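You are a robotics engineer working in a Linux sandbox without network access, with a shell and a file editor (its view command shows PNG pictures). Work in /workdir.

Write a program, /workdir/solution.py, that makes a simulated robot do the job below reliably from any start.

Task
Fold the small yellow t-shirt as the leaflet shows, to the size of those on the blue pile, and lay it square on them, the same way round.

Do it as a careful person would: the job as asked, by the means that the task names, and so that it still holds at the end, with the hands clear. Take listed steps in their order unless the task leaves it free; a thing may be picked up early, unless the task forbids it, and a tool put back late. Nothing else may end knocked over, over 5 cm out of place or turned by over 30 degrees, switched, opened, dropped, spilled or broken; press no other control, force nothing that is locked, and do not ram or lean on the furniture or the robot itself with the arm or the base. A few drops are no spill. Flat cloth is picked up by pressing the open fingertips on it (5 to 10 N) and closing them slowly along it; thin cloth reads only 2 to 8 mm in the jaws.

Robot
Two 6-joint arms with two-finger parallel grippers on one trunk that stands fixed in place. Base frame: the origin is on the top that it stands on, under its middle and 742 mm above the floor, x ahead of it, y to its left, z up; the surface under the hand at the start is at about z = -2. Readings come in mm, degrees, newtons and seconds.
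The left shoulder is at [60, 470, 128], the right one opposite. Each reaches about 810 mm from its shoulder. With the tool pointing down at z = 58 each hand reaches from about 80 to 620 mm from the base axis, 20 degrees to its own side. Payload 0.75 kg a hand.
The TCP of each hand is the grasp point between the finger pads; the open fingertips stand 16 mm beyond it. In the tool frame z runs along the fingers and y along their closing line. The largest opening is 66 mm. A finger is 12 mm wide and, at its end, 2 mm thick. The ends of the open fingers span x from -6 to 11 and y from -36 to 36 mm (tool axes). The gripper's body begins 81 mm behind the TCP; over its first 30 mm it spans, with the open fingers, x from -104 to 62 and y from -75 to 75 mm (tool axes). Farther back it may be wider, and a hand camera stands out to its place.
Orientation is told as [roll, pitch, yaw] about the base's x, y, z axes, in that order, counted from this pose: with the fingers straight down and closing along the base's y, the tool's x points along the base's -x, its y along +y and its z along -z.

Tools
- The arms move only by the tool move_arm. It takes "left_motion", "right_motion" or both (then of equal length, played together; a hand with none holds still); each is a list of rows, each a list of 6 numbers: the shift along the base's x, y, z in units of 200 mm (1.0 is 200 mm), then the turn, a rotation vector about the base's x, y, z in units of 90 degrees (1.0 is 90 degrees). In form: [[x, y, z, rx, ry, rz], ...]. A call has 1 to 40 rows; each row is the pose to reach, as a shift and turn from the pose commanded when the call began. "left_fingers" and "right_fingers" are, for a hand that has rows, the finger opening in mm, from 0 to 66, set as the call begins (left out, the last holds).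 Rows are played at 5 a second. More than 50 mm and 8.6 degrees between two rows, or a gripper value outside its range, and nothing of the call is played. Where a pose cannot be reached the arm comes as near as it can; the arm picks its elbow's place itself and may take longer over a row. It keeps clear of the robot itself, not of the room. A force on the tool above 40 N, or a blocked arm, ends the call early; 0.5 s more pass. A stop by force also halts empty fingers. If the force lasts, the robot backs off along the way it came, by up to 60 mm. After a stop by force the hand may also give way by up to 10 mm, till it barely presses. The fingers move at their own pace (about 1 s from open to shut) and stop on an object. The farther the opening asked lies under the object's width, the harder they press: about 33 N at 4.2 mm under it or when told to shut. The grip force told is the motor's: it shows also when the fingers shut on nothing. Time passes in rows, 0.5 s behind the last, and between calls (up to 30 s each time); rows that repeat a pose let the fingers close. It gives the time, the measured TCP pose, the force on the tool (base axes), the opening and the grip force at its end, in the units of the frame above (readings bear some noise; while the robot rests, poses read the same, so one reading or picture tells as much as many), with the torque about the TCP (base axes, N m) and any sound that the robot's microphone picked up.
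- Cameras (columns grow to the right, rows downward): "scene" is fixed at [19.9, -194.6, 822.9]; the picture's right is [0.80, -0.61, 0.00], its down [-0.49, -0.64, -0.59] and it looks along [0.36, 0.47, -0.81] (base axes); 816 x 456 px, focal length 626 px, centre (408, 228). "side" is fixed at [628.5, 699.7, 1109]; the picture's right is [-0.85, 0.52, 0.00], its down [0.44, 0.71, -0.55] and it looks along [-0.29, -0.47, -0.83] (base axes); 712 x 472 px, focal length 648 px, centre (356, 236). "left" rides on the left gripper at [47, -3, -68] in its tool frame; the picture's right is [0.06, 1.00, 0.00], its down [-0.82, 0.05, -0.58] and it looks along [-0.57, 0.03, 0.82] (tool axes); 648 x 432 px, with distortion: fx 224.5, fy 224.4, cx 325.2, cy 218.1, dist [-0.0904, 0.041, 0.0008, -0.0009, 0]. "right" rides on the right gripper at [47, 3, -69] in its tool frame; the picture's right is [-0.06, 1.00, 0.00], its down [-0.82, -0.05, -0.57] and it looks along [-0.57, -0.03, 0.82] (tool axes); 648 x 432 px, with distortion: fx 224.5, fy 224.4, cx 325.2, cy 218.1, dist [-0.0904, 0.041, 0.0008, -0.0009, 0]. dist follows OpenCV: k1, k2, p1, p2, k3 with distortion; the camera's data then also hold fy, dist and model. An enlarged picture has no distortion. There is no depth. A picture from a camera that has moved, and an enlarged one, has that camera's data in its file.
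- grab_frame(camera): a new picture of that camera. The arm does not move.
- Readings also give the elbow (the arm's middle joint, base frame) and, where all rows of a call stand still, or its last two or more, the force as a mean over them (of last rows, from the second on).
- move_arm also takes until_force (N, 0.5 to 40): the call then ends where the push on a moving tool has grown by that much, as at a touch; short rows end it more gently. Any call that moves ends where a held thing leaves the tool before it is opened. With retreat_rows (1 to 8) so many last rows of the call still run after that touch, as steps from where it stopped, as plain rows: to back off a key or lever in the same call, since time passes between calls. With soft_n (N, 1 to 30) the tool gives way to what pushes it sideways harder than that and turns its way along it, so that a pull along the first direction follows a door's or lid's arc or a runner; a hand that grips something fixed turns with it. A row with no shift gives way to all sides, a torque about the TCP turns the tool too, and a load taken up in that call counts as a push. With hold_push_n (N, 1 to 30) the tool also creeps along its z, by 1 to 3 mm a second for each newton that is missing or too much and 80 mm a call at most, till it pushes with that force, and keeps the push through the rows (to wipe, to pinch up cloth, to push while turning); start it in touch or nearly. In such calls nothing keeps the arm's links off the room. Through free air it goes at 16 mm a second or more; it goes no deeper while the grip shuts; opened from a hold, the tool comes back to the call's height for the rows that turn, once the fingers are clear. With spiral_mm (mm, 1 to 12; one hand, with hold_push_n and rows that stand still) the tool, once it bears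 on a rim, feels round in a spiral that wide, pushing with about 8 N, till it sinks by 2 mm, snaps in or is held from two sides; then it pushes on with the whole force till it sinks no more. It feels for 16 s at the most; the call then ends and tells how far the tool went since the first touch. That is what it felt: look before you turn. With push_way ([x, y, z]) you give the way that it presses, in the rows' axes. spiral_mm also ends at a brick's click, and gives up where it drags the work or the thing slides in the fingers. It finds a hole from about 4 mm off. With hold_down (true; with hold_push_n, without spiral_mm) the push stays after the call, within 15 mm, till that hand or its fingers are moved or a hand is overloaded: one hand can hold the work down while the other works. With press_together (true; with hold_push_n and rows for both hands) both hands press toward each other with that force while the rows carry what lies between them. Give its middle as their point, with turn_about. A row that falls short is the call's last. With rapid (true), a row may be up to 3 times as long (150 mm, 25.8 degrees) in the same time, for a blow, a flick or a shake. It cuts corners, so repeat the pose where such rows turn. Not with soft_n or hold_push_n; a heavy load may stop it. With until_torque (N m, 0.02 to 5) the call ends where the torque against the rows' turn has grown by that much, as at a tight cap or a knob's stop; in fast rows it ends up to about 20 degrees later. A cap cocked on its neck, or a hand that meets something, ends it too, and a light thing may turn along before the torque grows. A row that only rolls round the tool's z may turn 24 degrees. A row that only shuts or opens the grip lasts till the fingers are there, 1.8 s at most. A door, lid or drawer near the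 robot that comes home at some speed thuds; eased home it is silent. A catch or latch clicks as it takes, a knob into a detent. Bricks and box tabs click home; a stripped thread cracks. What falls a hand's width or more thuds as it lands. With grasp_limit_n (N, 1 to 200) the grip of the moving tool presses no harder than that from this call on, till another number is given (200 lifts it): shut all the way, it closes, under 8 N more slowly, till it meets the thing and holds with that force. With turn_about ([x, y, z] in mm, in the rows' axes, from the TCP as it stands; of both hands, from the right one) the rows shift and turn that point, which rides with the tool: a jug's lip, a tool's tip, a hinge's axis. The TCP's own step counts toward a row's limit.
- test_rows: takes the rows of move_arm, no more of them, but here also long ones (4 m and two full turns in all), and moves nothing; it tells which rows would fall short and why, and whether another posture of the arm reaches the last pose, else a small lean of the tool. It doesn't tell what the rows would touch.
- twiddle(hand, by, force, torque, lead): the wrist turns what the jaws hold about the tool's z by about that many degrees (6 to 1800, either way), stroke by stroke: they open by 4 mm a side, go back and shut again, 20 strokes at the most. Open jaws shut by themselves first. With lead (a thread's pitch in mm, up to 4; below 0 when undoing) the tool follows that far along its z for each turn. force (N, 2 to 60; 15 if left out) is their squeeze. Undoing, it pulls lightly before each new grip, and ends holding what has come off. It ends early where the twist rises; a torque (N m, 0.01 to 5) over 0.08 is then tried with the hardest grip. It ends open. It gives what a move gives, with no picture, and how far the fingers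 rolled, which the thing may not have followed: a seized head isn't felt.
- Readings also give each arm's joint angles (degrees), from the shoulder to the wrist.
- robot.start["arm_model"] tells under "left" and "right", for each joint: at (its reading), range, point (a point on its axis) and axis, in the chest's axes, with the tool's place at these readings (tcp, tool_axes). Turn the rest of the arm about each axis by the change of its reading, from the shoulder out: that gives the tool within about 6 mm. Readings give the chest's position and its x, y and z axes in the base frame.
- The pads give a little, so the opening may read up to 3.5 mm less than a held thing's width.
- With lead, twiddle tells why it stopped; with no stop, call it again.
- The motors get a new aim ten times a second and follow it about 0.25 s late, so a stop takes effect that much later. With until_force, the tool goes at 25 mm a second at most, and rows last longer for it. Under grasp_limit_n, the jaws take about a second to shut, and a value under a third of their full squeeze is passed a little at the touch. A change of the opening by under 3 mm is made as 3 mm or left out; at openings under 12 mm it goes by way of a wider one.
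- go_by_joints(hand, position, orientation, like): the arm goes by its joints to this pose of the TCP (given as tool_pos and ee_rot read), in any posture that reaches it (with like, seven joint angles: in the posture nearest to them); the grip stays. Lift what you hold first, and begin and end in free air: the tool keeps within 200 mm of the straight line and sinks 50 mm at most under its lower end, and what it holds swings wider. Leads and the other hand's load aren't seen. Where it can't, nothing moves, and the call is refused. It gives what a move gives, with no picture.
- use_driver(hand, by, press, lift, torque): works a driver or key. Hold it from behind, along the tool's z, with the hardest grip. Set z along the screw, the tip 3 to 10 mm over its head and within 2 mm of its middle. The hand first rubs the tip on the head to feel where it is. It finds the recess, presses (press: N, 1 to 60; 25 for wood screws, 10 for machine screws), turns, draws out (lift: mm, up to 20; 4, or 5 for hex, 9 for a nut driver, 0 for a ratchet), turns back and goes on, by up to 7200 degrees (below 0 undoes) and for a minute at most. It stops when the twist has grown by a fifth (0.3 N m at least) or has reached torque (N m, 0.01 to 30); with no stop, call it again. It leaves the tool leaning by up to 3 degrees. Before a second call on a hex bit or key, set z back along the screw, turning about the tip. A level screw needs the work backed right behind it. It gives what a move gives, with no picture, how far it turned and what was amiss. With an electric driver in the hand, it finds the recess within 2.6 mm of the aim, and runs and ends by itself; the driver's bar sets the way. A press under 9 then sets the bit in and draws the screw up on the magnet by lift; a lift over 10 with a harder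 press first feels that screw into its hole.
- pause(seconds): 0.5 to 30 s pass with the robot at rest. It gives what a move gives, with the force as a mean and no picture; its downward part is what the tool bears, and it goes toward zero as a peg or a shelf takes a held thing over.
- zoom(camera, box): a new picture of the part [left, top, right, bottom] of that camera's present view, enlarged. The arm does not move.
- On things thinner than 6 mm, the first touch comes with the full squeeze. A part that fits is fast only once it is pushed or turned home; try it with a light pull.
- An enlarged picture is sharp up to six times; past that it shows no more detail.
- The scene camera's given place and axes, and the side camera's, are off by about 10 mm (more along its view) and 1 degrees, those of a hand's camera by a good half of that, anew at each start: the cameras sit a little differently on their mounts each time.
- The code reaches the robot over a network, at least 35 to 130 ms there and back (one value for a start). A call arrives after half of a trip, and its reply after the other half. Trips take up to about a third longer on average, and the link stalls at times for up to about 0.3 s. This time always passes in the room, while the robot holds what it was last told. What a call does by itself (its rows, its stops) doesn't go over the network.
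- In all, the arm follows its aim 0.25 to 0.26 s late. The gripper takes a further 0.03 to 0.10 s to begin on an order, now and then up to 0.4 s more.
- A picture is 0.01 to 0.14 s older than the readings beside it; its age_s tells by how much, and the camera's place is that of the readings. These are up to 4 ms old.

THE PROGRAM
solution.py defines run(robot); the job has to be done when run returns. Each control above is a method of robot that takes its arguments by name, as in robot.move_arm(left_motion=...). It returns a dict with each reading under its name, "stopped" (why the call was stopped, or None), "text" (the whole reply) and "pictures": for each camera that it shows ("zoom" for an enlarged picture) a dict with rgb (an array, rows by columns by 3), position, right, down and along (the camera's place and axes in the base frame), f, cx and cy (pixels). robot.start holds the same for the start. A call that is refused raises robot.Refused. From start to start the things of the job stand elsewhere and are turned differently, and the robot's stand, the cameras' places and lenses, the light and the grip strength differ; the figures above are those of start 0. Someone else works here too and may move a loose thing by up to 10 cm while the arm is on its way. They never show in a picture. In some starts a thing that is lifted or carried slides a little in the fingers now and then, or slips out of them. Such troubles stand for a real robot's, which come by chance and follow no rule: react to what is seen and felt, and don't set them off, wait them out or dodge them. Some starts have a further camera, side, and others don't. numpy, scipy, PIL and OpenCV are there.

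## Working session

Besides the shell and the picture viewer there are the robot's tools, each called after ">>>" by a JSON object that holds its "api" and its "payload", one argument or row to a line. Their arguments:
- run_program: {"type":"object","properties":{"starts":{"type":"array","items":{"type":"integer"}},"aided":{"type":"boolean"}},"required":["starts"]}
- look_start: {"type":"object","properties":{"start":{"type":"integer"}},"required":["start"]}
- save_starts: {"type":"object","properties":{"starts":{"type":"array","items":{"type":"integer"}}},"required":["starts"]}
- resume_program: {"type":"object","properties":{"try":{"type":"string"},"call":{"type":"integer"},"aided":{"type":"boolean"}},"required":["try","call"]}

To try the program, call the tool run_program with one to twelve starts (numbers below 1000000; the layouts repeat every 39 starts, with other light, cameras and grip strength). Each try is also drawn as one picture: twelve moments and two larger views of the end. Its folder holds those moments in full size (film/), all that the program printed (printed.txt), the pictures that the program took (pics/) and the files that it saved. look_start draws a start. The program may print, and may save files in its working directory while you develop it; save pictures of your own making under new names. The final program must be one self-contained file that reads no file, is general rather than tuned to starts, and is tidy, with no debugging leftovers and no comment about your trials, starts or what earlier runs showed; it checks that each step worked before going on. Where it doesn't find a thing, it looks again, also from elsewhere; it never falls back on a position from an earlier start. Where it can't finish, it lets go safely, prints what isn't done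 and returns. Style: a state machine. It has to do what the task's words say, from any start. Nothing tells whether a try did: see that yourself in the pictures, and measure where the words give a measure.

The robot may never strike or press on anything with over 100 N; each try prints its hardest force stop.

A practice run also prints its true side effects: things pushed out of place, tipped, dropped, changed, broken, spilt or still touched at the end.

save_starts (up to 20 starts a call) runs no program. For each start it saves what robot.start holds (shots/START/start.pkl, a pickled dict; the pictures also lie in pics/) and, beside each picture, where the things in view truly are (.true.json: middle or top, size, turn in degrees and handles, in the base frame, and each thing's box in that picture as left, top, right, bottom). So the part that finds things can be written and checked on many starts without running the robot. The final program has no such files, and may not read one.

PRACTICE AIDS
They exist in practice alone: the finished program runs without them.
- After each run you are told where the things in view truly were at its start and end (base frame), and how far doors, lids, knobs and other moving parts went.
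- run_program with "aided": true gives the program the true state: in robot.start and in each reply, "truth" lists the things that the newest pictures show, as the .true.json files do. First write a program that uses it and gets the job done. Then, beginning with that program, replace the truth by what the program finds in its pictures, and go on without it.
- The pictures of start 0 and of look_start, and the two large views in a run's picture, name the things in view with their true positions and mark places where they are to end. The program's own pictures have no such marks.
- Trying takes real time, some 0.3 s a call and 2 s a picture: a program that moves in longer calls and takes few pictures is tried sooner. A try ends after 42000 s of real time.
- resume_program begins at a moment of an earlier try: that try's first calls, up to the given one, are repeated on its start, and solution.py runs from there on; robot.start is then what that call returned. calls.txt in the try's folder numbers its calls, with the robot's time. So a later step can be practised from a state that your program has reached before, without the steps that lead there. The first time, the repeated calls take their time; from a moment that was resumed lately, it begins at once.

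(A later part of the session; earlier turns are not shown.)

```bash
cd /workdir && cat src/30_view.py src/60_cloth.py src/65_room.py
```

```text
# ---------------------------------------------------------------- pictures

class Grid:
    """A map of the table seen from above: rows run along x, columns along y."""

    def __init__(self, low, high, cell):
        self.low, self.cell = np.array(low, float), cell
        self.xy = np.stack(np.meshgrid(*(np.arange(a, b, cell) for a, b in zip(low, high)),
                                       indexing="ij"), -1)
        self.shape = self.xy.shape[:2]

    def pixel(self, xy):
        return ((np.asarray(xy)[..., :2] - self.low) / self.cell)[..., ::-1]

    def place(self, pixel):
        return self.low + self.cell * np.asarray(pixel)[..., ::-1]

    def sample(self, image, xy):
        index = np.moveaxis(np.atleast_2d(self.pixel(xy))[..., ::-1], -1, 0)
        values = ndimage.map_coordinates(image, index, order=1, mode="nearest", output=float)
        return values.reshape(np.shape(xy)[:-1])

    def fill(self, polygon):
        image = np.zeros(self.shape, np.uint8)
        cv2.fillPoly(image, [np.int32(np.round(self.pixel(polygon) * 16))], 1, shift=4)
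        return image > 0


def disc(radius):
    return cv2.getStructuringElement(cv2.MORPH_ELLIPSE, (2 * radius + 1,) * 2)


def grown(mask, radius):
    change = cv2.dilate if radius > 0 else cv2.erode
    return change(mask.astype(np.uint8), disc(abs(radius))) > 0


def largest_part(mask):
    labels, count = ndimage.label(mask)
    if count == 0:
        return mask
    return labels == 1 + np.argmax(np.bincount(labels.ravel())[1:])


class View:
    """A hand camera's picture with the camera's place."""

    def __init__(self, hand, picture, reply):
        self.hand, self.rgb = hand, np.ascontiguousarray(picture["rgb"])
        self.matrix = np.array([[picture["f"], 0, picture["cx"]],
                                [0, picture.get("fy", picture["f"]), picture["cy"]], [0, 0, 1.0]])
        self.dist = np.array(picture.get("dist", np.zeros(5)), float)
        self.position = np.array(picture["position"], float)
        self.axes = np.column_stack([picture[name] for name in ("right", "down", "along")])
        point, axes = read_pose(reply, hand)
        self.joints = inverse(hand, point, axes)
        self.mount = (axes.T @ (self.position - point), axes.T @ self.axes)
        self.clear, self.white = np.ones(self.rgb.shape[:2], bool), np.full(3, 200.0)

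    def correct(self, errors):
        """Moves the camera to its true place, given the joints' offsets and the mount's errors."""
        point, axes = forward(self.hand, self.joints + errors[:6])
        self.position = point + axes @ (self.mount[0] + errors[9:])
        self.axes = axes @ turn(errors[6:9]) @ self.mount[1]

    def project(self, points):
        local = (points - self.position) @ self.axes
        depth = np.maximum(local[..., 2], 1e-3)
        x, y = np.clip(local[..., 0] / depth, -9, 9), np.clip(local[..., 1] / depth, -9, 9)
        k1, k2, p1, p2, k3 = self.dist
        r = x * x + y * y
        gain = 1 + r * (k1 + r * (k2 + r * k3))
        bent = np.stack([x * gain + 2 * p1 * x * y + p2 * (r + 2 * x * x),
                         y * gain + 2 * p2 * x * y + p1 * (r + 2 * y * y)], -1)
        return np.clip(bent * np.diag(self.matrix)[:2] + self.matrix[:2, 2] - 0.5, -9999, 9999)

    def local_rays(self, pixels):
        pixels = np.float64(pixels).reshape(-1, 1, 2) + 0.5
        flat = cv2.undistortPointsIter(pixels, self.matrix, self.dist, None, None, (3, 30, 1e-9))
        return unit(at_height(flat.reshape(-1, 2), 1.0))

    def on_level(self, pixels, z):
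        rays = self.local_rays(pixels) @ self.axes.T
        return (self.position + rays * ((z - self.position[2]) / rays[:, 2])[:, None])[:, :2]

    def from_above(self, grid, z, *images):
        """The images of this view, laid on the level z of the grid."""
        pixels = np.float32(self.project(at_height(grid.xy, z)))
        return [cv2.remap(np.float32(image) if image.dtype == bool else image, pixels, None,
                          cv2.INTER_LINEAR) for image in images]

    def colours(self, grid, z):
        """The colours on the level z as shares of the table's white, and where they are seen."""
        image, clear = self.from_above(grid, z, np.float32((self.rgb + 4.0) / (self.white + 4)), self.clear)
        return image, clear > 0.99


def table_white(views):
    pixels = np.concatenate([view.rgb[:170:3, ::3].reshape(-1, 3) for view in views])
    return np.median(pixels[pixels.min(1) >= np.percentile(pixels.min(1), 60)], 0)


def mosaic(views, grid, z):
    """The views joined on the level z, each place taken from those that see it most steeply."""
    total, weights = 0.0, 1e-9
    for view in views:
        image, seen = view.colours(grid, z)
        steepness = unit(at_height(grid.xy, z) - view.position)[..., 2]
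        weight = np.minimum(cv2.distanceTransform(np.uint8(seen), cv2.DIST_L2, 3) / 12, 1) * steepness ** 12
        total, weights = total + image * weight[..., None], weights + weight
    return np.float32(total / weights[..., None])


def is_yellow(image):
    red, green, blue = np.moveaxis(cv2.GaussianBlur(image, (0, 0), 0.8), -1, 0)
    return (blue < 0.66 * np.minimum(red, 1.15 * green)) & (red > 0.12)


def is_blue(image):
    red, green, blue = np.moveaxis(cv2.GaussianBlur(image, (0, 0), 0.8), -1, 0)
    return (blue > 1.35 * red) & (blue > red + 0.12) & (blue > green)



# ---------------------------------------------------------------- the shirt's shape

# The flat shirt in its own frame: u runs from the hem to the collar, v across from the middle.
HALF_HEM, SHIRT_LENGTH = 155.0, 420.0
HALF_BODY = np.array([(0, HALF_HEM), (360, HALF_HEM), (SHIRT_LENGTH, 45)])
SLEEVE = np.array([(245, HALF_HEM), (220, 205), (300, 250), (360, HALF_HEM)])
CUFF = np.array([266.0, 214.0])


class Frame:
    """A place and a direction on the table."""

    def __init__(self, origin, angle):
        self.origin, self.angle = np.array(origin, float), angle
        self.along, self.across = heading(angle), normal(heading(angle))

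    def place(self, local):
        return self.origin + np.asarray(local, float) @ [self.along, self.across]

    def local(self, xy):
        return (np.asarray(xy)[..., :2] - self.origin) @ np.transpose([self.along, self.across])


def along_polyline(corners, step):
    corners = np.asarray(corners, float)
    return np.concatenate([np.linspace(a, b, 1 + int(norm(a - b) / step), endpoint=False)
                           for a, b in zip(corners, corners[1:])])


class Outline:
    """What a thing covers of the table."""

    def __init__(self, grid, mask):
        self.grid, self.mask = grid, mask
        self.points = grid.xy[mask]
        self.area = len(self.points) * grid.cell ** 2
        inside, outside = (cv2.distanceTransform(np.uint8(part), cv2.DIST_L2, 5) for part in (mask, ~mask))
        self.field = cv2.GaussianBlur(inside - outside - (mask - 0.5), (0, 0), 1) * grid.cell
        contour = max(cv2.findContours(np.uint8(mask), cv2.RETR_EXTERNAL, cv2.CHAIN_APPROX_NONE)[0], key=len)
        self.rim = grid.place(contour[:, 0])
        self.bends = grid.place(cv2.approxPolyDP(contour, 7 / grid.cell, True)[:, 0])

    def depth(self, xy):
        """How far inside the outline these places lie."""
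        return self.grid.sample(self.field, xy)

    def inward(self, tip, reach=40):
        """The way into the cloth from a place on its rim, and the share of the cloth around that place."""
        near = self.points[norm(self.points - tip) < reach]
        return unit(near.mean(0) - tip), len(near) * self.grid.cell ** 2 / (np.pi * reach ** 2)

    def farthest(self, way, around, reach):
        near = self.rim[norm(self.rim - around) < max(reach, norm(self.rim - around).min() + 5)]
        return near[np.argmax(near @ way)]

    def tips(self):
        """The outline's corners, each with the share of cloth around it."""
        shares = [self.inward(bend)[1] for bend in self.bends]
        return [(bend, share) for bend, share in zip(self.bends, shares) if share < 0.43]

    def fit(self, frame, rim):
        """Moves the frame so that these points of its own lie on the rim; gives their depths too."""
        def depths(x):
            return self.depth(Frame(frame.origin + x[:2], frame.angle + x[2] / 200).place(rim))
        x = least_squares(depths, np.zeros(3), loss="cauchy", f_scale=3, max_nfev=25).x
        return Frame(frame.origin + x[:2], frame.angle + x[2] / 200), depths(x)


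def find_hem(cloth):
    """The frame of the straight end that looks most like the hem, and how well it does (0 to 1)."""
    sides = [along_polyline([(5, side * HALF_HEM), (170, side * HALF_HEM)], 10) for side in (1, -1)]
    end = along_polyline([(0, 5 - HALF_HEM), (0, HALF_HEM)], 10)
    best = (None, 0.0)
    for (a, _), (b, _) in itertools.permutations(cloth.tips(), 2):
        frame = Frame((a + b) / 2, bearing(normal(b - a)))
        if not 250 < norm(a - b) < 345 or cloth.depth(frame.place((80, 0))) < 30:
            continue
        frame, depths = cloth.fit(frame, np.concatenate([*sides, end]))
        parts = np.split(np.exp(-(depths / 10) ** 2), [len(sides[0]), 2 * len(sides[0])])
        u, v = frame.local(cloth.rim).T
        beyond = np.maximum(-u, abs(v) - HALF_HEM)[u < 165].max(initial=0)
        likeness = np.prod([part.mean() for part in parts]) ** (1 / 3) * np.exp(-(beyond / 45) ** 4)
        best = max(best, (frame, likeness), key=lambda found: found[1])
    return best


# A folded thing: the frame at the middle of its square end, its size, and how far its outline is off square.
Block = namedtuple("Block", "frame length width bulge dent")


def fit_block(outline, angle):
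    """Measures a folded shirt whose collar points about that way."""
    frame = Frame(outline.points.mean(0), angle)
    for _ in range(4):
        u, v = frame.local(outline.rim).T
        band = (u > u.min() + 25) & (u < u.max() - 45) & (abs(v) > 40)
        sides = [band & (v * sign > 0) for sign in (1, -1)]
        if min(side.sum() for side in sides) < 10:
            raise Trouble("it has no straight sides")
        slope = np.mean([theilslopes(v[side][::3], u[side][::3])[0] for side in sides])
        frame = Frame(frame.origin, frame.angle + slope)
    left, right = (np.median(v[side]) for side in sides)
    foot = (u < 0) & (v < left - 20) & (v > right + 20)
    if not foot.any():
        raise Trouble("it has no straight end")
    end = np.median(u[foot])
    beyond = np.maximum.reduce([v - left, right - v, end - u])
    return Block(Frame(frame.place((end, (left + right) / 2)), frame.angle), u.max() - end, left - right,
                 beyond.max(), -beyond[band | foot].min())


# ---------------------------------------------------------------- the other things on the table

MAP = Grid((-180, -520), (600, 560), 1.5)
CARD_LEAN, CARD_HALF_WIDTH, CARD_HEIGHT = 28 * DEG, 210.0, 265.0


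def find_leaflet(points, table):
    """The frame at the middle of the leaflet's foot, pointing to its back, from points on its print."""
    height = points[:, 2] - table
    points = points[(height > 12) & (height < CARD_HEIGHT) & (points[:, 0] > 250) & (norm(points) < 900)]
    if len(points) < 80:
        return None
    setback = (points[:, 2] - table) * np.tan(CARD_LEAN)
    votes = []
    for angle in np.arange(-50, 50) * DEG:
        feet = np.sort(points[:, :2] @ heading(angle) - setback)
        counts = np.searchsorted(feet, feet + 12) - np.arange(len(feet))
        votes.append((counts.max(), angle, feet[counts.argmax()] + 6))
    _, angle, foot = max(votes)
    frame = Frame(foot * heading(angle), angle)
    u, v = frame.local(points).T
    on_card = abs(u - setback) < 10
    on_card &= abs(v - np.median(v[on_card])) < 1.5 * CARD_HALF_WIDTH
    if on_card.sum() < 80 or np.ptp(points[on_card, 2]) < 80:
        return None
    slope, shift = np.polyfit(v[on_card], (u - setback)[on_card], 1)
    middle = np.sort(v[on_card])[[2, -3]].mean()
    return Frame(frame.place((shift + slope * middle, middle)), angle - slope)


def leaflet_box(frame, table):
    axes = spin(2, frame.angle) @ spin(1, CARD_LEAN)
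    return Box(at_height(frame.origin, table) + axes @ [60, 0, 150], axes, (60, CARD_HALF_WIDTH + 10, 155))


def find_pile(views, z):
    """The pile's top as a block, from views that have the whole of it between them."""
    blue, seen = 0, 0
    for view in views:
        image, clear = view.colours(MAP, z)
        blue, seen = blue + (is_blue(image) & clear), seen + clear
    mask = ndimage.binary_fill_holes(largest_part(grown(grown(grown(blue > 0.7 * seen, 2), -5), 3)))
    if not 25000 < mask.sum() * MAP.cell ** 2 < 70000:
        return None
    outline = Outline(MAP, mask)
    corners = cv2.boxPoints(cv2.minAreaRect(np.float32(outline.rim)))
    frame = Frame(corners.mean(0), bearing(max(np.diff(corners, axis=0), key=norm)))
    u, v = frame.local(outline.points).T
    shade = np.log(mosaic(views, MAP, z)[..., 2] + 0.02)
    lines = abs(cv2.GaussianBlur(shade, (0, 0), 1.5) - cv2.GaussianBlur(shade, (0, 0), 4))[mask]

    def collar_signs(depth):
        """The collar's end has sloping shoulders, and the collar's seams show near it."""
        return np.log(lines[(depth > 18) & (depth < 60) & (abs(v) < 50)].mean()) - 2 * np.log((depth < 16).sum())

    turned = collar_signs(u - u.min()) > collar_signs(u.max() - u)
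    return fit_block(outline, frame.angle + np.pi * turned)


def height_of(block, points):
    """The height of a folded thing's top, from the points in space that lie on it."""
    u, v = block.frame.local(points).T
    on_top = (u > 15) & (u < block.length - 25) & (abs(v) < block.width / 2 - 15) & (abs(points[:, 2] - 50) < 50)
    return np.median(points[on_top, 2]) if on_top.sum() >= 5 else None


def pile_box(pile, table, top):
    return Box(at_height(pile.frame.place((pile.length / 2, 0)), (table + top) / 2), spin(2, pile.frame.angle),
               (pile.length / 2 + 3, pile.width / 2 + 5, (top - table) / 2))


def find_far_edge(views, table):
    return 420.0
```

```bash
cd /workdir && cat exp/e7.py exp/devjob.py exp/devtail.py fake.py mk.sh ed.py rowm.py dev.py
```

```text
STARTS=[1015, 1020, 1025, 1033, 1036, 1050, 1019, 1024, 1037, 1035, 1031, 1051]
class Dev(Job):
    def __init__(s,robot):
        Job.__init__(s,robot); s.K=STARTS.index(START) if START in STARTS else 0
    def hem_grasp(s):
        return [(7,10,0,30,268,0.),(9,9,np.pi/4,32,282,.4),(4,10,np.pi/2,26,290,.4)][s.K%3]
    def arc(s,h,a,b,yaw,z1=14,n=6,lean=.45):
        H=.38*norm(b-a); d=unit(b-a)
        return [s.on_cloth(h,Grasp(a,yaw),1,lean*d)]+[Stop(at_height(a+(b-a)*(f-.07*np.sin(2*np.pi*f)),s.hands.level[h]+z1*f+H*np.sin(np.pi*f)**.9*(f<1)),yaw,1,False,lean*d*np.cos(np.pi*f)) for f in np.linspace(0,1,n+1)[1:]]
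    def fold(s,W,opening=None):
        H=s.hands; H.go(H.pinch(H.plan_anew(W,opening)[0],opening) if opening else H.plan_on({h:w[1:] for h,w in W.items()}),step=35)
        H.settle({h:w[-1].point for h,w in W.items()}); H.let_go(W,22)
    def fold_sides(s):
        try: s.folding()
        except Trouble as e: note(_tb.format_exc()); s.hands.holding=set(); s.hands.let_go(HANDS); s.look()
        return s.finish
    def folding(s):
        H=s.hands; K=s.K; fr=s.hem; F=89.; mode=K%4; sd={h:np.sign(fr.across[1])*SIDE[h] for h in HANDS}
        def cuff(c,g):
            R=fr.local(c.rim)*[1,g]; R=R[(R[:,0]>190)&(R[:,0]<390)&(R[:,1]>0)]; d=heading(105*DEG); e=R[R@d>(R@d).max()-20]; return (e.mean(0)-9*d)*[1,g]
        def pull():
            c=s.sight.cloth; note('cuffs',[cuff(c,g) for g in(1,-1)])
            W={h:[s.on_cloth(h,Grasp(fr.place(cuff(c,g)),fr.angle+g*110*DEG)),Stop(at_height(fr.place(cuff(c,g)+[0,4*g]),35),fr.angle+g*110*DEG),Stop(at_height(fr.place(CUFF*[1,g]),25),fr.angle+g*115*DEG)] for h,g in sd.items()}
            H.go(H.pinch(H.plan_anew(W,30)[0],30),step=20); H.settle({h:w[-1].point for h,w in W.items()}); note('pulled',H.gap())
        def sleeve(h,g,a=None):
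            a=CUFF*[1,g] if a is None else a; return s.arc(h,fr.place(a),fr.place((a[0]+4,2*F*g-a[1]+g*10)),fr.angle+np.pi/2)
        def corner(h,g):
            a=np.array([12,g*(HALF_HEM-8)]); return s.arc(h,fr.place(a),fr.place((a[0],2*F*g-a[1]+g*8)),fr.angle+np.pi/2)
        def relook():
            nonlocal fr
            H.let_go(HANDS); fr=find_hem(s.look())[0]
        if mode in(0,3):
            pull(); relook(); C={g:cuff(s.sight.cloth,g) for g in(1,-1)}
            for h,g in sd.items():
                done=False
                for a,b in ((h,OTHER[h]),(OTHER[h],h)) if mode==0 else ():
                    try: s.fold({a:corner(a,g),b:sleeve(b,g,C[g])},30); done=True; break
                    except NoWay as e: note(e)
                if done: continue
                for i,w in enumerate((sleeve(h,g,C[g]),corner(h,g))[::1 if mode==0 else -1]):
                    s.fold({h:w},30)
                    if i==0 and h=='left': s.look()
        else:
            if mode==2: s.fold({h:corner(h,g) for h,g in sd.items()},26); s.look()
            pull()
            for h,g in sd.items():
                s.fold({h:sleeve(h,g)})
                if H.holding: H.travel({h:[parked(h)]})
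            if mode==1: s.look(); s.fold({h:corner(h,g) for h,g in sd.items()},26)
        B=fit_block(s.look(8),fr.angle); note('strip',np.array(B[1:])); fr=B.frame; v=K%3; u0=(9,6,14)[v]; u1=2*(B.length-221)-u0-(14,24,14)[v]
        if v==2:
            h='left' if fr.origin[1]>0 else 'right'; s.fold({h:s.arc(h,fr.place((u0,0)),fr.place((u1,0)),fr.angle,24,10)},66)
        else: s.fold({h:s.arc(h,fr.place((u0,g*62)),fr.place((u1,g*(62-(0 if v else 12)))),fr.angle+v*np.pi/2,24,10) for h,g in sd.items()},30)
        B=fit_block(s.look(14),fr.angle); note('packet',np.array(B[1:])); s.robot.grab_frame(camera='scene'); s.look_at_pile()
        T=(0,1,2,3,0,1,2,3,2,0,3,2)[K]; s.transfer(B,T in(1,2),T<2,True,s.planner.table)
        h='left' if s.pile.frame.origin[1]>0 else 'right'
        for k in range(2):
            v=first_possible(lambda yaw: s.look_down(h,at_height(s.pile.frame.place((110,0)),s.pile_top),430,yaw),s.pile.frame.angle+np.pi/2*np.array([1,-1,0,2])); im=mosaic([v],MAP,s.pile_top+16); s.show(im); s.robot.grab_frame(camera='scene')
            B=fit_block(Outline(MAP,s.shirt_in(im)),s.pile.frame.angle); note('laid',s.pile.frame.local(B.frame.origin),(B.frame.angle-s.pile.frame.angle)/DEG,np.array(B[1:]))
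            if k==0: s.transfer(B,True,False,False,s.pile_top)
    def transfer(s,B,byfold,two,flip,z0):
        H=s.hands; fr=B.frame; pf=s.pile.frame; pz=s.pile_top+6
        if byfold: u0=8; cl=np.pi/2; dep=B.length-20; ue=14; dr=-1; W=40
        else: u0=B.length-(62 if two else 55); cl=0; dep=u0; ue=u0; dr=1; W=36
        l0=-dr*fr.along*.6; l1=-dr*pf.along*.8; mid=fr.place((u0,0)); m1=fr.place((u0-dr*dep*.6,0)); m2=pf.place((ue-dr*(dep+12),0)); top=pz+dep+35
        down=[*np.linspace((ue-dr*(dep+10),pz+dep),(ue-dr*20,pz+30),6),(ue,pz+13)]
        if two:
            sd={h:np.sign(fr.across[1])*SIDE[h] for h in HANDS}; g={h:fr.place((u0,sd[h]*64)) for h in HANDS}; a0=leftward(g['left']-g['right']); Y={h:fr.angle+cl-a0 for h in HANDS}; gp=128-(0 if byfold else 26); a1=leftward(pf.across*np.sign(pf.across[1]))
            L=[{h:s.on_cloth(h,Grasp(g[h],Y[h]+a0),1,l0,6) for h in HANDS}]+[abreast(mid+(m1-mid)*f,a0,gp,25+(top-25)*f,Y,1,l0*(1-f)) for f in(.1,.4,.7,1)]+[abreast(m1+(m2-m1)*f,a0+(a1-a0)*f,gp,top,Y,1) for f in np.linspace(0,1,7)[1:]]
            Wy=by_hand(L+[abreast(pf.place((u,0)),a1,gp,z,Y,1,l1*i/6) for i,(u,z) in enumerate(down)])
            try: Q=H.plan_anew(Wy,W)[0]
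            except NoWay: note('one hand instead'); return s.transfer(B,byfold,False,flip,z0)
        else:
            h='left' if pf.origin[1]>0 else 'right'; a0=fr.angle+cl; a1=a0+wrap(pf.angle+np.pi*flip-fr.angle)
            Wy={h:[s.on_cloth(h,Grasp(mid,a0),1,l0,6)]+[Stop(at_height(mid+(m1-mid)*f,z0+25+(top-25-z0)*f),a0,1,False,l0*(1-f)) for f in(.1,.4,.7,1)]+[Stop(at_height(m1+(m2-m1)*f,top),a0+(a1-a0)*f) for f in np.linspace(0,1,7)[1:]]+[Stop(at_height(pf.place((u,0)),z),a1,2,False,l1*i/6) for i,(u,z) in enumerate(down)]}
            Q=H.plan_anew(Wy,W)[0]
        Q=H.pinch(Q,W); H.go({h:q[:10] for h,q in Q.items()}); s.robot.grab_frame(camera='side' if 'side' in s.robot.start['pictures'] else 'scene'); H.go({h:q[10:] for h,q in Q.items()},step=30); H.settle({h:w[-1].point for h,w in Wy.items()}); H.let_go(Q,30)

class DevLog(Dev):
    def show(s,im):
        n=s.robot.n; cv2.imwrite(f'o{n:03d}.png',np.uint8(np.clip(im[::-1,::-1,::-1]*210,0,255))[30:470,40:-60]); keep(f'o{n:03d}',(s.robot.shirt(),np.float16(im)))
    def look(s,*a):
        c=Dev.look(s,*a); s.show(s.sight.image); return c
    def choose_places(s):
        Dev.choose_places(s); note('places',{k:(v[0].frame.origin,round(v[0].frame.angle/DEG),round(v[0].cost,1)) for k,v in s.places.items()},'level',s.hands.level,'pile',s.pile.frame.place((s.pile.length/2,0)),round(s.pile.frame.angle/DEG),np.array([*s.pile[1:],s.pile_top]),'leaflet',s.leaflet and (s.leaflet.origin,round(s.leaflet.angle/DEG)))
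        keep('cal',(s.arms.errors,s.hands.white,s.hands.fingers,None))
    def assess(s):
        n=Dev.assess(s); h,l=find_hem(s.sight.cloth); note('ROUND',s.rounds,'area',int(s.sight.cloth.area),'like',round(l,2),'len',h and h.local(s.sight.cloth.rim).max(0),'print',s.print_shows(),'->',n.__name__); return n
    def recover(s,state,t):
        note('TROUBLE',state.__name__,t,_tb.format_exc().split('\n')[3:-2:2] if isinstance(t,NoWay) else ''); return Dev.recover(s,state,t)
def run(robot): DevLog(robot).run()

# ======== development only
import pickle as _pk, time as _tm, os as _os, sys as _sys, traceback as _tb
np.set_printoptions(precision=1,suppress=True,linewidth=220)
START=int(_os.getcwd().split('start')[-1].split('_')[0]) if 'start' in _os.getcwd() else 0
_LOG=[]
def note(*a):
    with open('notes.txt','a') as f: print(*a,file=f)
def keep(name,obj): _pk.dump(obj,open(name+'.pkl','wb'))
class Proxy:
    def __init__(s,r): s.r=r; s.start=r.start; s.Refused=r.Refused; s.t0=_tm.time(); s.truth=r.start.get('truth',[]); s.n=0
    def __getattr__(s,name):
        def call(**kw):
            o=getattr(s.r,name)(**kw); s.n+=1
            pics=o.get('pictures') or {}
            for c,p in pics.items(): cv2.imwrite(f'c{s.n:03d}_{c}.png',np.ascontiguousarray(p['rgb'][...,::-1]),[cv2.IMWRITE_PNG_COMPRESSION,1])
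            _LOG.append((name,kw,{**o,'pictures':{c:{k:v for k,v in p.items() if k!='rgb'} for c,p in pics.items()}}))
            if o.get('truth'): s.truth=o['truth']
            if name=='move_arm':
                hs=[h for h in HANDS if h+'_motion' in kw]
                note(f"#{s.n} {o['time']:.1f}s/{_tm.time()-s.t0:.0f} rows {len(kw[hs[0]+'_motion'])}",*[f"{h[0]}:{read_pose(o,h)[0].round().astype(int)} F{np.array(o[h+'_ft_force'])} w{o[h+'_gripper_width']}/{o[h+'_finger_force']:.0f}" for h in hs],(o['stopped'] or '')[:70])
                for l in o['text'].split('\n'):
                    if not any(k in l for k in('left_','right_','chest','time:','joints allow','stopped in')): note('   !!',l)
            elif pics: note(f'#{s.n} pic',*pics)
            return o
        return call
    def shirt(s):
        for t in s.truth:
            if 'yellow' in t['name']:
                note('  truth own',np.int_(t['own_corners']).tolist(),'neck',t['neck'],'open',t['lies_open'],'top',t['top_z'],{k:v for k,v in t.items() if k not in('own_corners','neck','lies_open','top_z','name','centre','corners','box')}); return t
_run=run
def run(robot):
    p=Proxy(robot)
    try: _run(p)
    except Exception: note(_tb.format_exc()); print(_tb.format_exc()[-90:])
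    finally: keep('log',_LOG)
# kinematic dry run of solution.py with drawn shapes: catches plain bugs and reach problems before a slow try
import sys,os,pickle,glob,numpy as np
sys.path.insert(0,'/workdir'); from tr import truth
from scipy.spatial.transform import Rotation as Rot
s=int(sys.argv[1]); os.makedirs(f'/tmp/f_start{s}',exist_ok=True)
st=pickle.load(open(f'shots/{s%39}/start.pkl','rb')); th=truth(s%39)
src=open('solution.py').read(); os.chdir(f'/tmp/f_start{s}'); open('notes.txt','w'); [os.remove(f) for f in glob.glob('o*')]
G={}; exec(compile(src,'/workdir/solution.py','exec'),G); Frame=G['Frame']; MAP=G['MAP']; DEG=np.pi/180; import cv2
p=([t for t in th if 'blue' in t['name']]+[dict(centre=[40,-210],yaw=-93)])[0]; PF=Frame(p['centre'][:2],p['yaw']*DEG+np.pi/2)
l=([t for t in th if t['name']=='leaflet']+[dict(centre=[-300,0] if PF.origin[1]>0 else [450,20],yaw=-100)])[0]; a=l['yaw']*DEG+np.pi/2; W={'leaf':Frame(np.array(l['centre'][:2])-94*G['heading'](a),a)}
def pts():
    r=np.random.rand(600,2); z=r[:,0]*240+15
    return np.r_[np.c_[W['leaf'].place(np.c_[z*np.tan(28*DEG),r[:,1]*410-205]),z],np.c_[PF.place(r*140-70),z*0+34]]
G['calibrate']=lambda V,F:({h:np.zeros(12) for h in F},pts()); G['points_in_space']=lambda V:pts()
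sym=lambda T:np.r_[np.array(T),np.array(T)[::-1]*[1,-1]]
c=[t for t in th if 'yellow' in t['name']]; W['shape']=Frame(c[0]['centre'][:2] if c else(150,130),1.).place([(-90,-80),(-90,80),(60,90),(130,0),(60,-90)]); W['print']=None
J=G['Job']
def hook(name,f):
    if not hasattr(J,name): return
    old=getattr(J,name)
    def new(self,*a):
        r=old(self,*a); f(self,*a); return r
    new.__name__=name; setattr(J,name,new)
FLAT=sym([(0,155),(245,155),(220,205),(300,250),(360,155),(420,45)])
hook('slide_leaflet',lambda j,g:(W.update(leaf=g),j.set_leaflet(g)))
hook('string_out',lambda j:W.update(shape=j.places['rope'][0].frame.place([(0,220),(70,0),(0,-210),(-70,0)])))
def laid(j,plan,o,gap,*a):
    f=W['frame']=plan[2].frame; W.update(shape=f.place(FLAT if gap<400 else sym([(0,245),(80,200),(60,155),(305,155)])),print=None if gap<400 else f.place((70,0)))
hook('lift_and_lay',laid)
oldlook=J.look
def look(j,height=4.):
    if height==8: W['shape']=W['frame'].place(sym([(0,90),(395,90),(420,45)]))
    if height==14: W['shape']=W['frame'].place(sym([(200,90),(395,90),(420,45)]))
    return oldlook(j,height)
J.look=look
class R:
    class Refused(Exception): pass
    start=st; o=dict(st,pictures={})
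    def move_arm(s,**kw):
        o=s.o=dict(s.o); o['stopped']=None
        for h in('left','right'):
            if h+'_motion' in kw:
                p0=np.array(o[h+'_tool_pos']); r0=Rot.from_euler('xyz',o[h+'_ee_rot'],degrees=True)
                for r in np.array(kw[h+'_motion']):
                    o[h+'_tool_pos']=list(p0+200*r[:3]); o[h+'_ee_rot']=list((Rot.from_rotvec(r[3:]*np.pi/2)*r0).as_euler('xyz',degrees=True))
                    q=G['inverse'](h,*G['read_pose'](o,h))
                    if np.any(q<G['JOINT_LOW']-.04)|np.any(q>G['JOINT_HIGH']+.04): print('limit',round(o['time']),h,np.degrees(q).round())
                P=G['read_pose'](o,h)[0]; onp=(abs(PF.local(P))<[118,100]).all(); o[h+'_ft_force']=[0,0,12*(P[2]<40*onp)]
                n=len(kw[h+'_motion'])
                if h+'_fingers' in kw:
                    if o[h+'_gripper_width']==3 and onp and kw[h+'_fingers']>3: W.update(shape=PF.place(sym([(-110,90),(90,90),(110,45)])),print=PF.place((0,0)))
                    o[h+'_gripper_width']=max(3,kw[h+'_fingers'])
        o['time']+=.2*n+.6+3*('hold_push_n' in kw); return o
    def grab_frame(s,camera):
        q=st['pictures'].get(camera,st['pictures']['scene']); p=dict(q)
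        if camera in('left','right'):
            a,A=G['read_pose'](st,camera); b,B=G['read_pose'](s.o,camera)
            p['position']=b+B@A.T@(q['position']-a)
            for k in('right','down','along'): p[k]=B@A.T@q[k]
            v=G['View'](camera,p,s.o); yy,xx=np.mgrid[:432:2,:648:2]; px=np.c_[xx.ravel(),yy.ravel()]+.5; im=np.zeros((216,324,3),np.uint8)+200
            def paint(poly,z,c): im[MAP.sample(np.float32(MAP.fill(poly)),v.on_level(px,z)).reshape(216,324)>.5]=c
            paint(PF.place(sym([(-109,89),(88,89),(109,45)])),34,(60,100,170)); z=50 if np.abs(W['shape'].mean(0)-PF.origin).max()<60 else 4; paint(W['shape'],z,(200,170,60))
            if W['print'] is not None: paint(W['print']+np.array([(-20,-20),(20,0),(-20,20)]),z,(60,70,120))
            im=im.repeat(2,0).repeat(2,1); im[200:,200:240]=0; im[200:,400:440]=0; p['rgb']=im
        return dict(pictures={camera:p})
G['Arms'].pressed=lambda *a:None
r=R(); G['run'](r); print(s,s%39,'time',round(r.o['time']))
#!/bin/sh
cat src/[0-9]*.py exp/$1.py exp/devjob.py exp/devtail.py > solution.py
def sub(f,a,b):
    import glob
    f=glob.glob('/workdir/src/'+f+'*')[0] if f[0].isdigit() else f
    s=open(f).read(); assert s.count(a)==1,(f,a,s.count(a)); open(f,'w').write(s.replace(a,b))
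import sys,glob,cv2,numpy as np
# rowm.py out width pattern dirs... : one row per dir
out,w,pat=sys.argv[1],int(sys.argv[2]),sys.argv[3]; rows=[]
for d in sys.argv[4:]:
    ims=[]
    for f in sorted(glob.glob(d+'/'+pat)):
        a=cv2.imread(f); a=cv2.resize(a,(w,int(a.shape[0]*w/a.shape[1])),interpolation=cv2.INTER_AREA)
        cv2.putText(a,d.split('start')[-1]+' '+f.split('/')[-1][:-4],(2,11),0,.4,(0,0,255),1); ims.append(a)
    if ims:
        H=max(i.shape[0] for i in ims); rows.append(np.hstack([np.pad(i,((0,H-i.shape[0]),(0,0),(0,0))) for i in ims]))
W=max(r.shape[1] for r in rows); cv2.imwrite(out,np.vstack([np.pad(r,((0,2),(0,W-r.shape[1]),(0,0))) for r in rows]))
import glob,pickle,json,sys,time
for _f in sorted(glob.glob('/workdir/src/[0-9]*.py')): exec(compile(open(_f).read(),_f,'exec'))
from geo import loadpic
from mont import mont
np.set_printoptions(precision=1,suppress=True,linewidth=220)
def oldviews(run):
    L=pickle.load(open(run+'/log.pkl','rb')); fs=sorted(f for f in glob.glob(run+'/pics/*.png') if '/000' not in f); V=[];k=0
    for l in L:
        if l[0]=='move': o=l[1]
        elif l[0]=='pic':
            k+=1
            if l[1] in HANDS: V.append(View(l[1],loadpic(fs[k-1]),o))
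    return V
def runviews(run):
    "all hand views of a run: {call number: View}, calibration, truth"
    L=pickle.load(open(run+'/log.pkl','rb')); cal=pickle.load(open(run+'/cal.pkl','rb')); V={}
    for n,(name,kw,o) in enumerate(L,1):
        if name=='move_arm': last=o
        elif name=='grab_frame' and kw['camera'] in HANDS:
            h=kw['camera']; v=View(h,{**o['pictures'][h],'rgb':cv2.imread(f'{run}/c{n:03d}_{h}.png')[...,::-1]},last); v.correct(cal[0][h]); v.clear=~grown(cal[2][h],4); v.white=cal[1][h]; V[n]=v
    from tr import truth
    return V,cal,truth(int(run.split('start')[-1].split('_')[0])%39)
```

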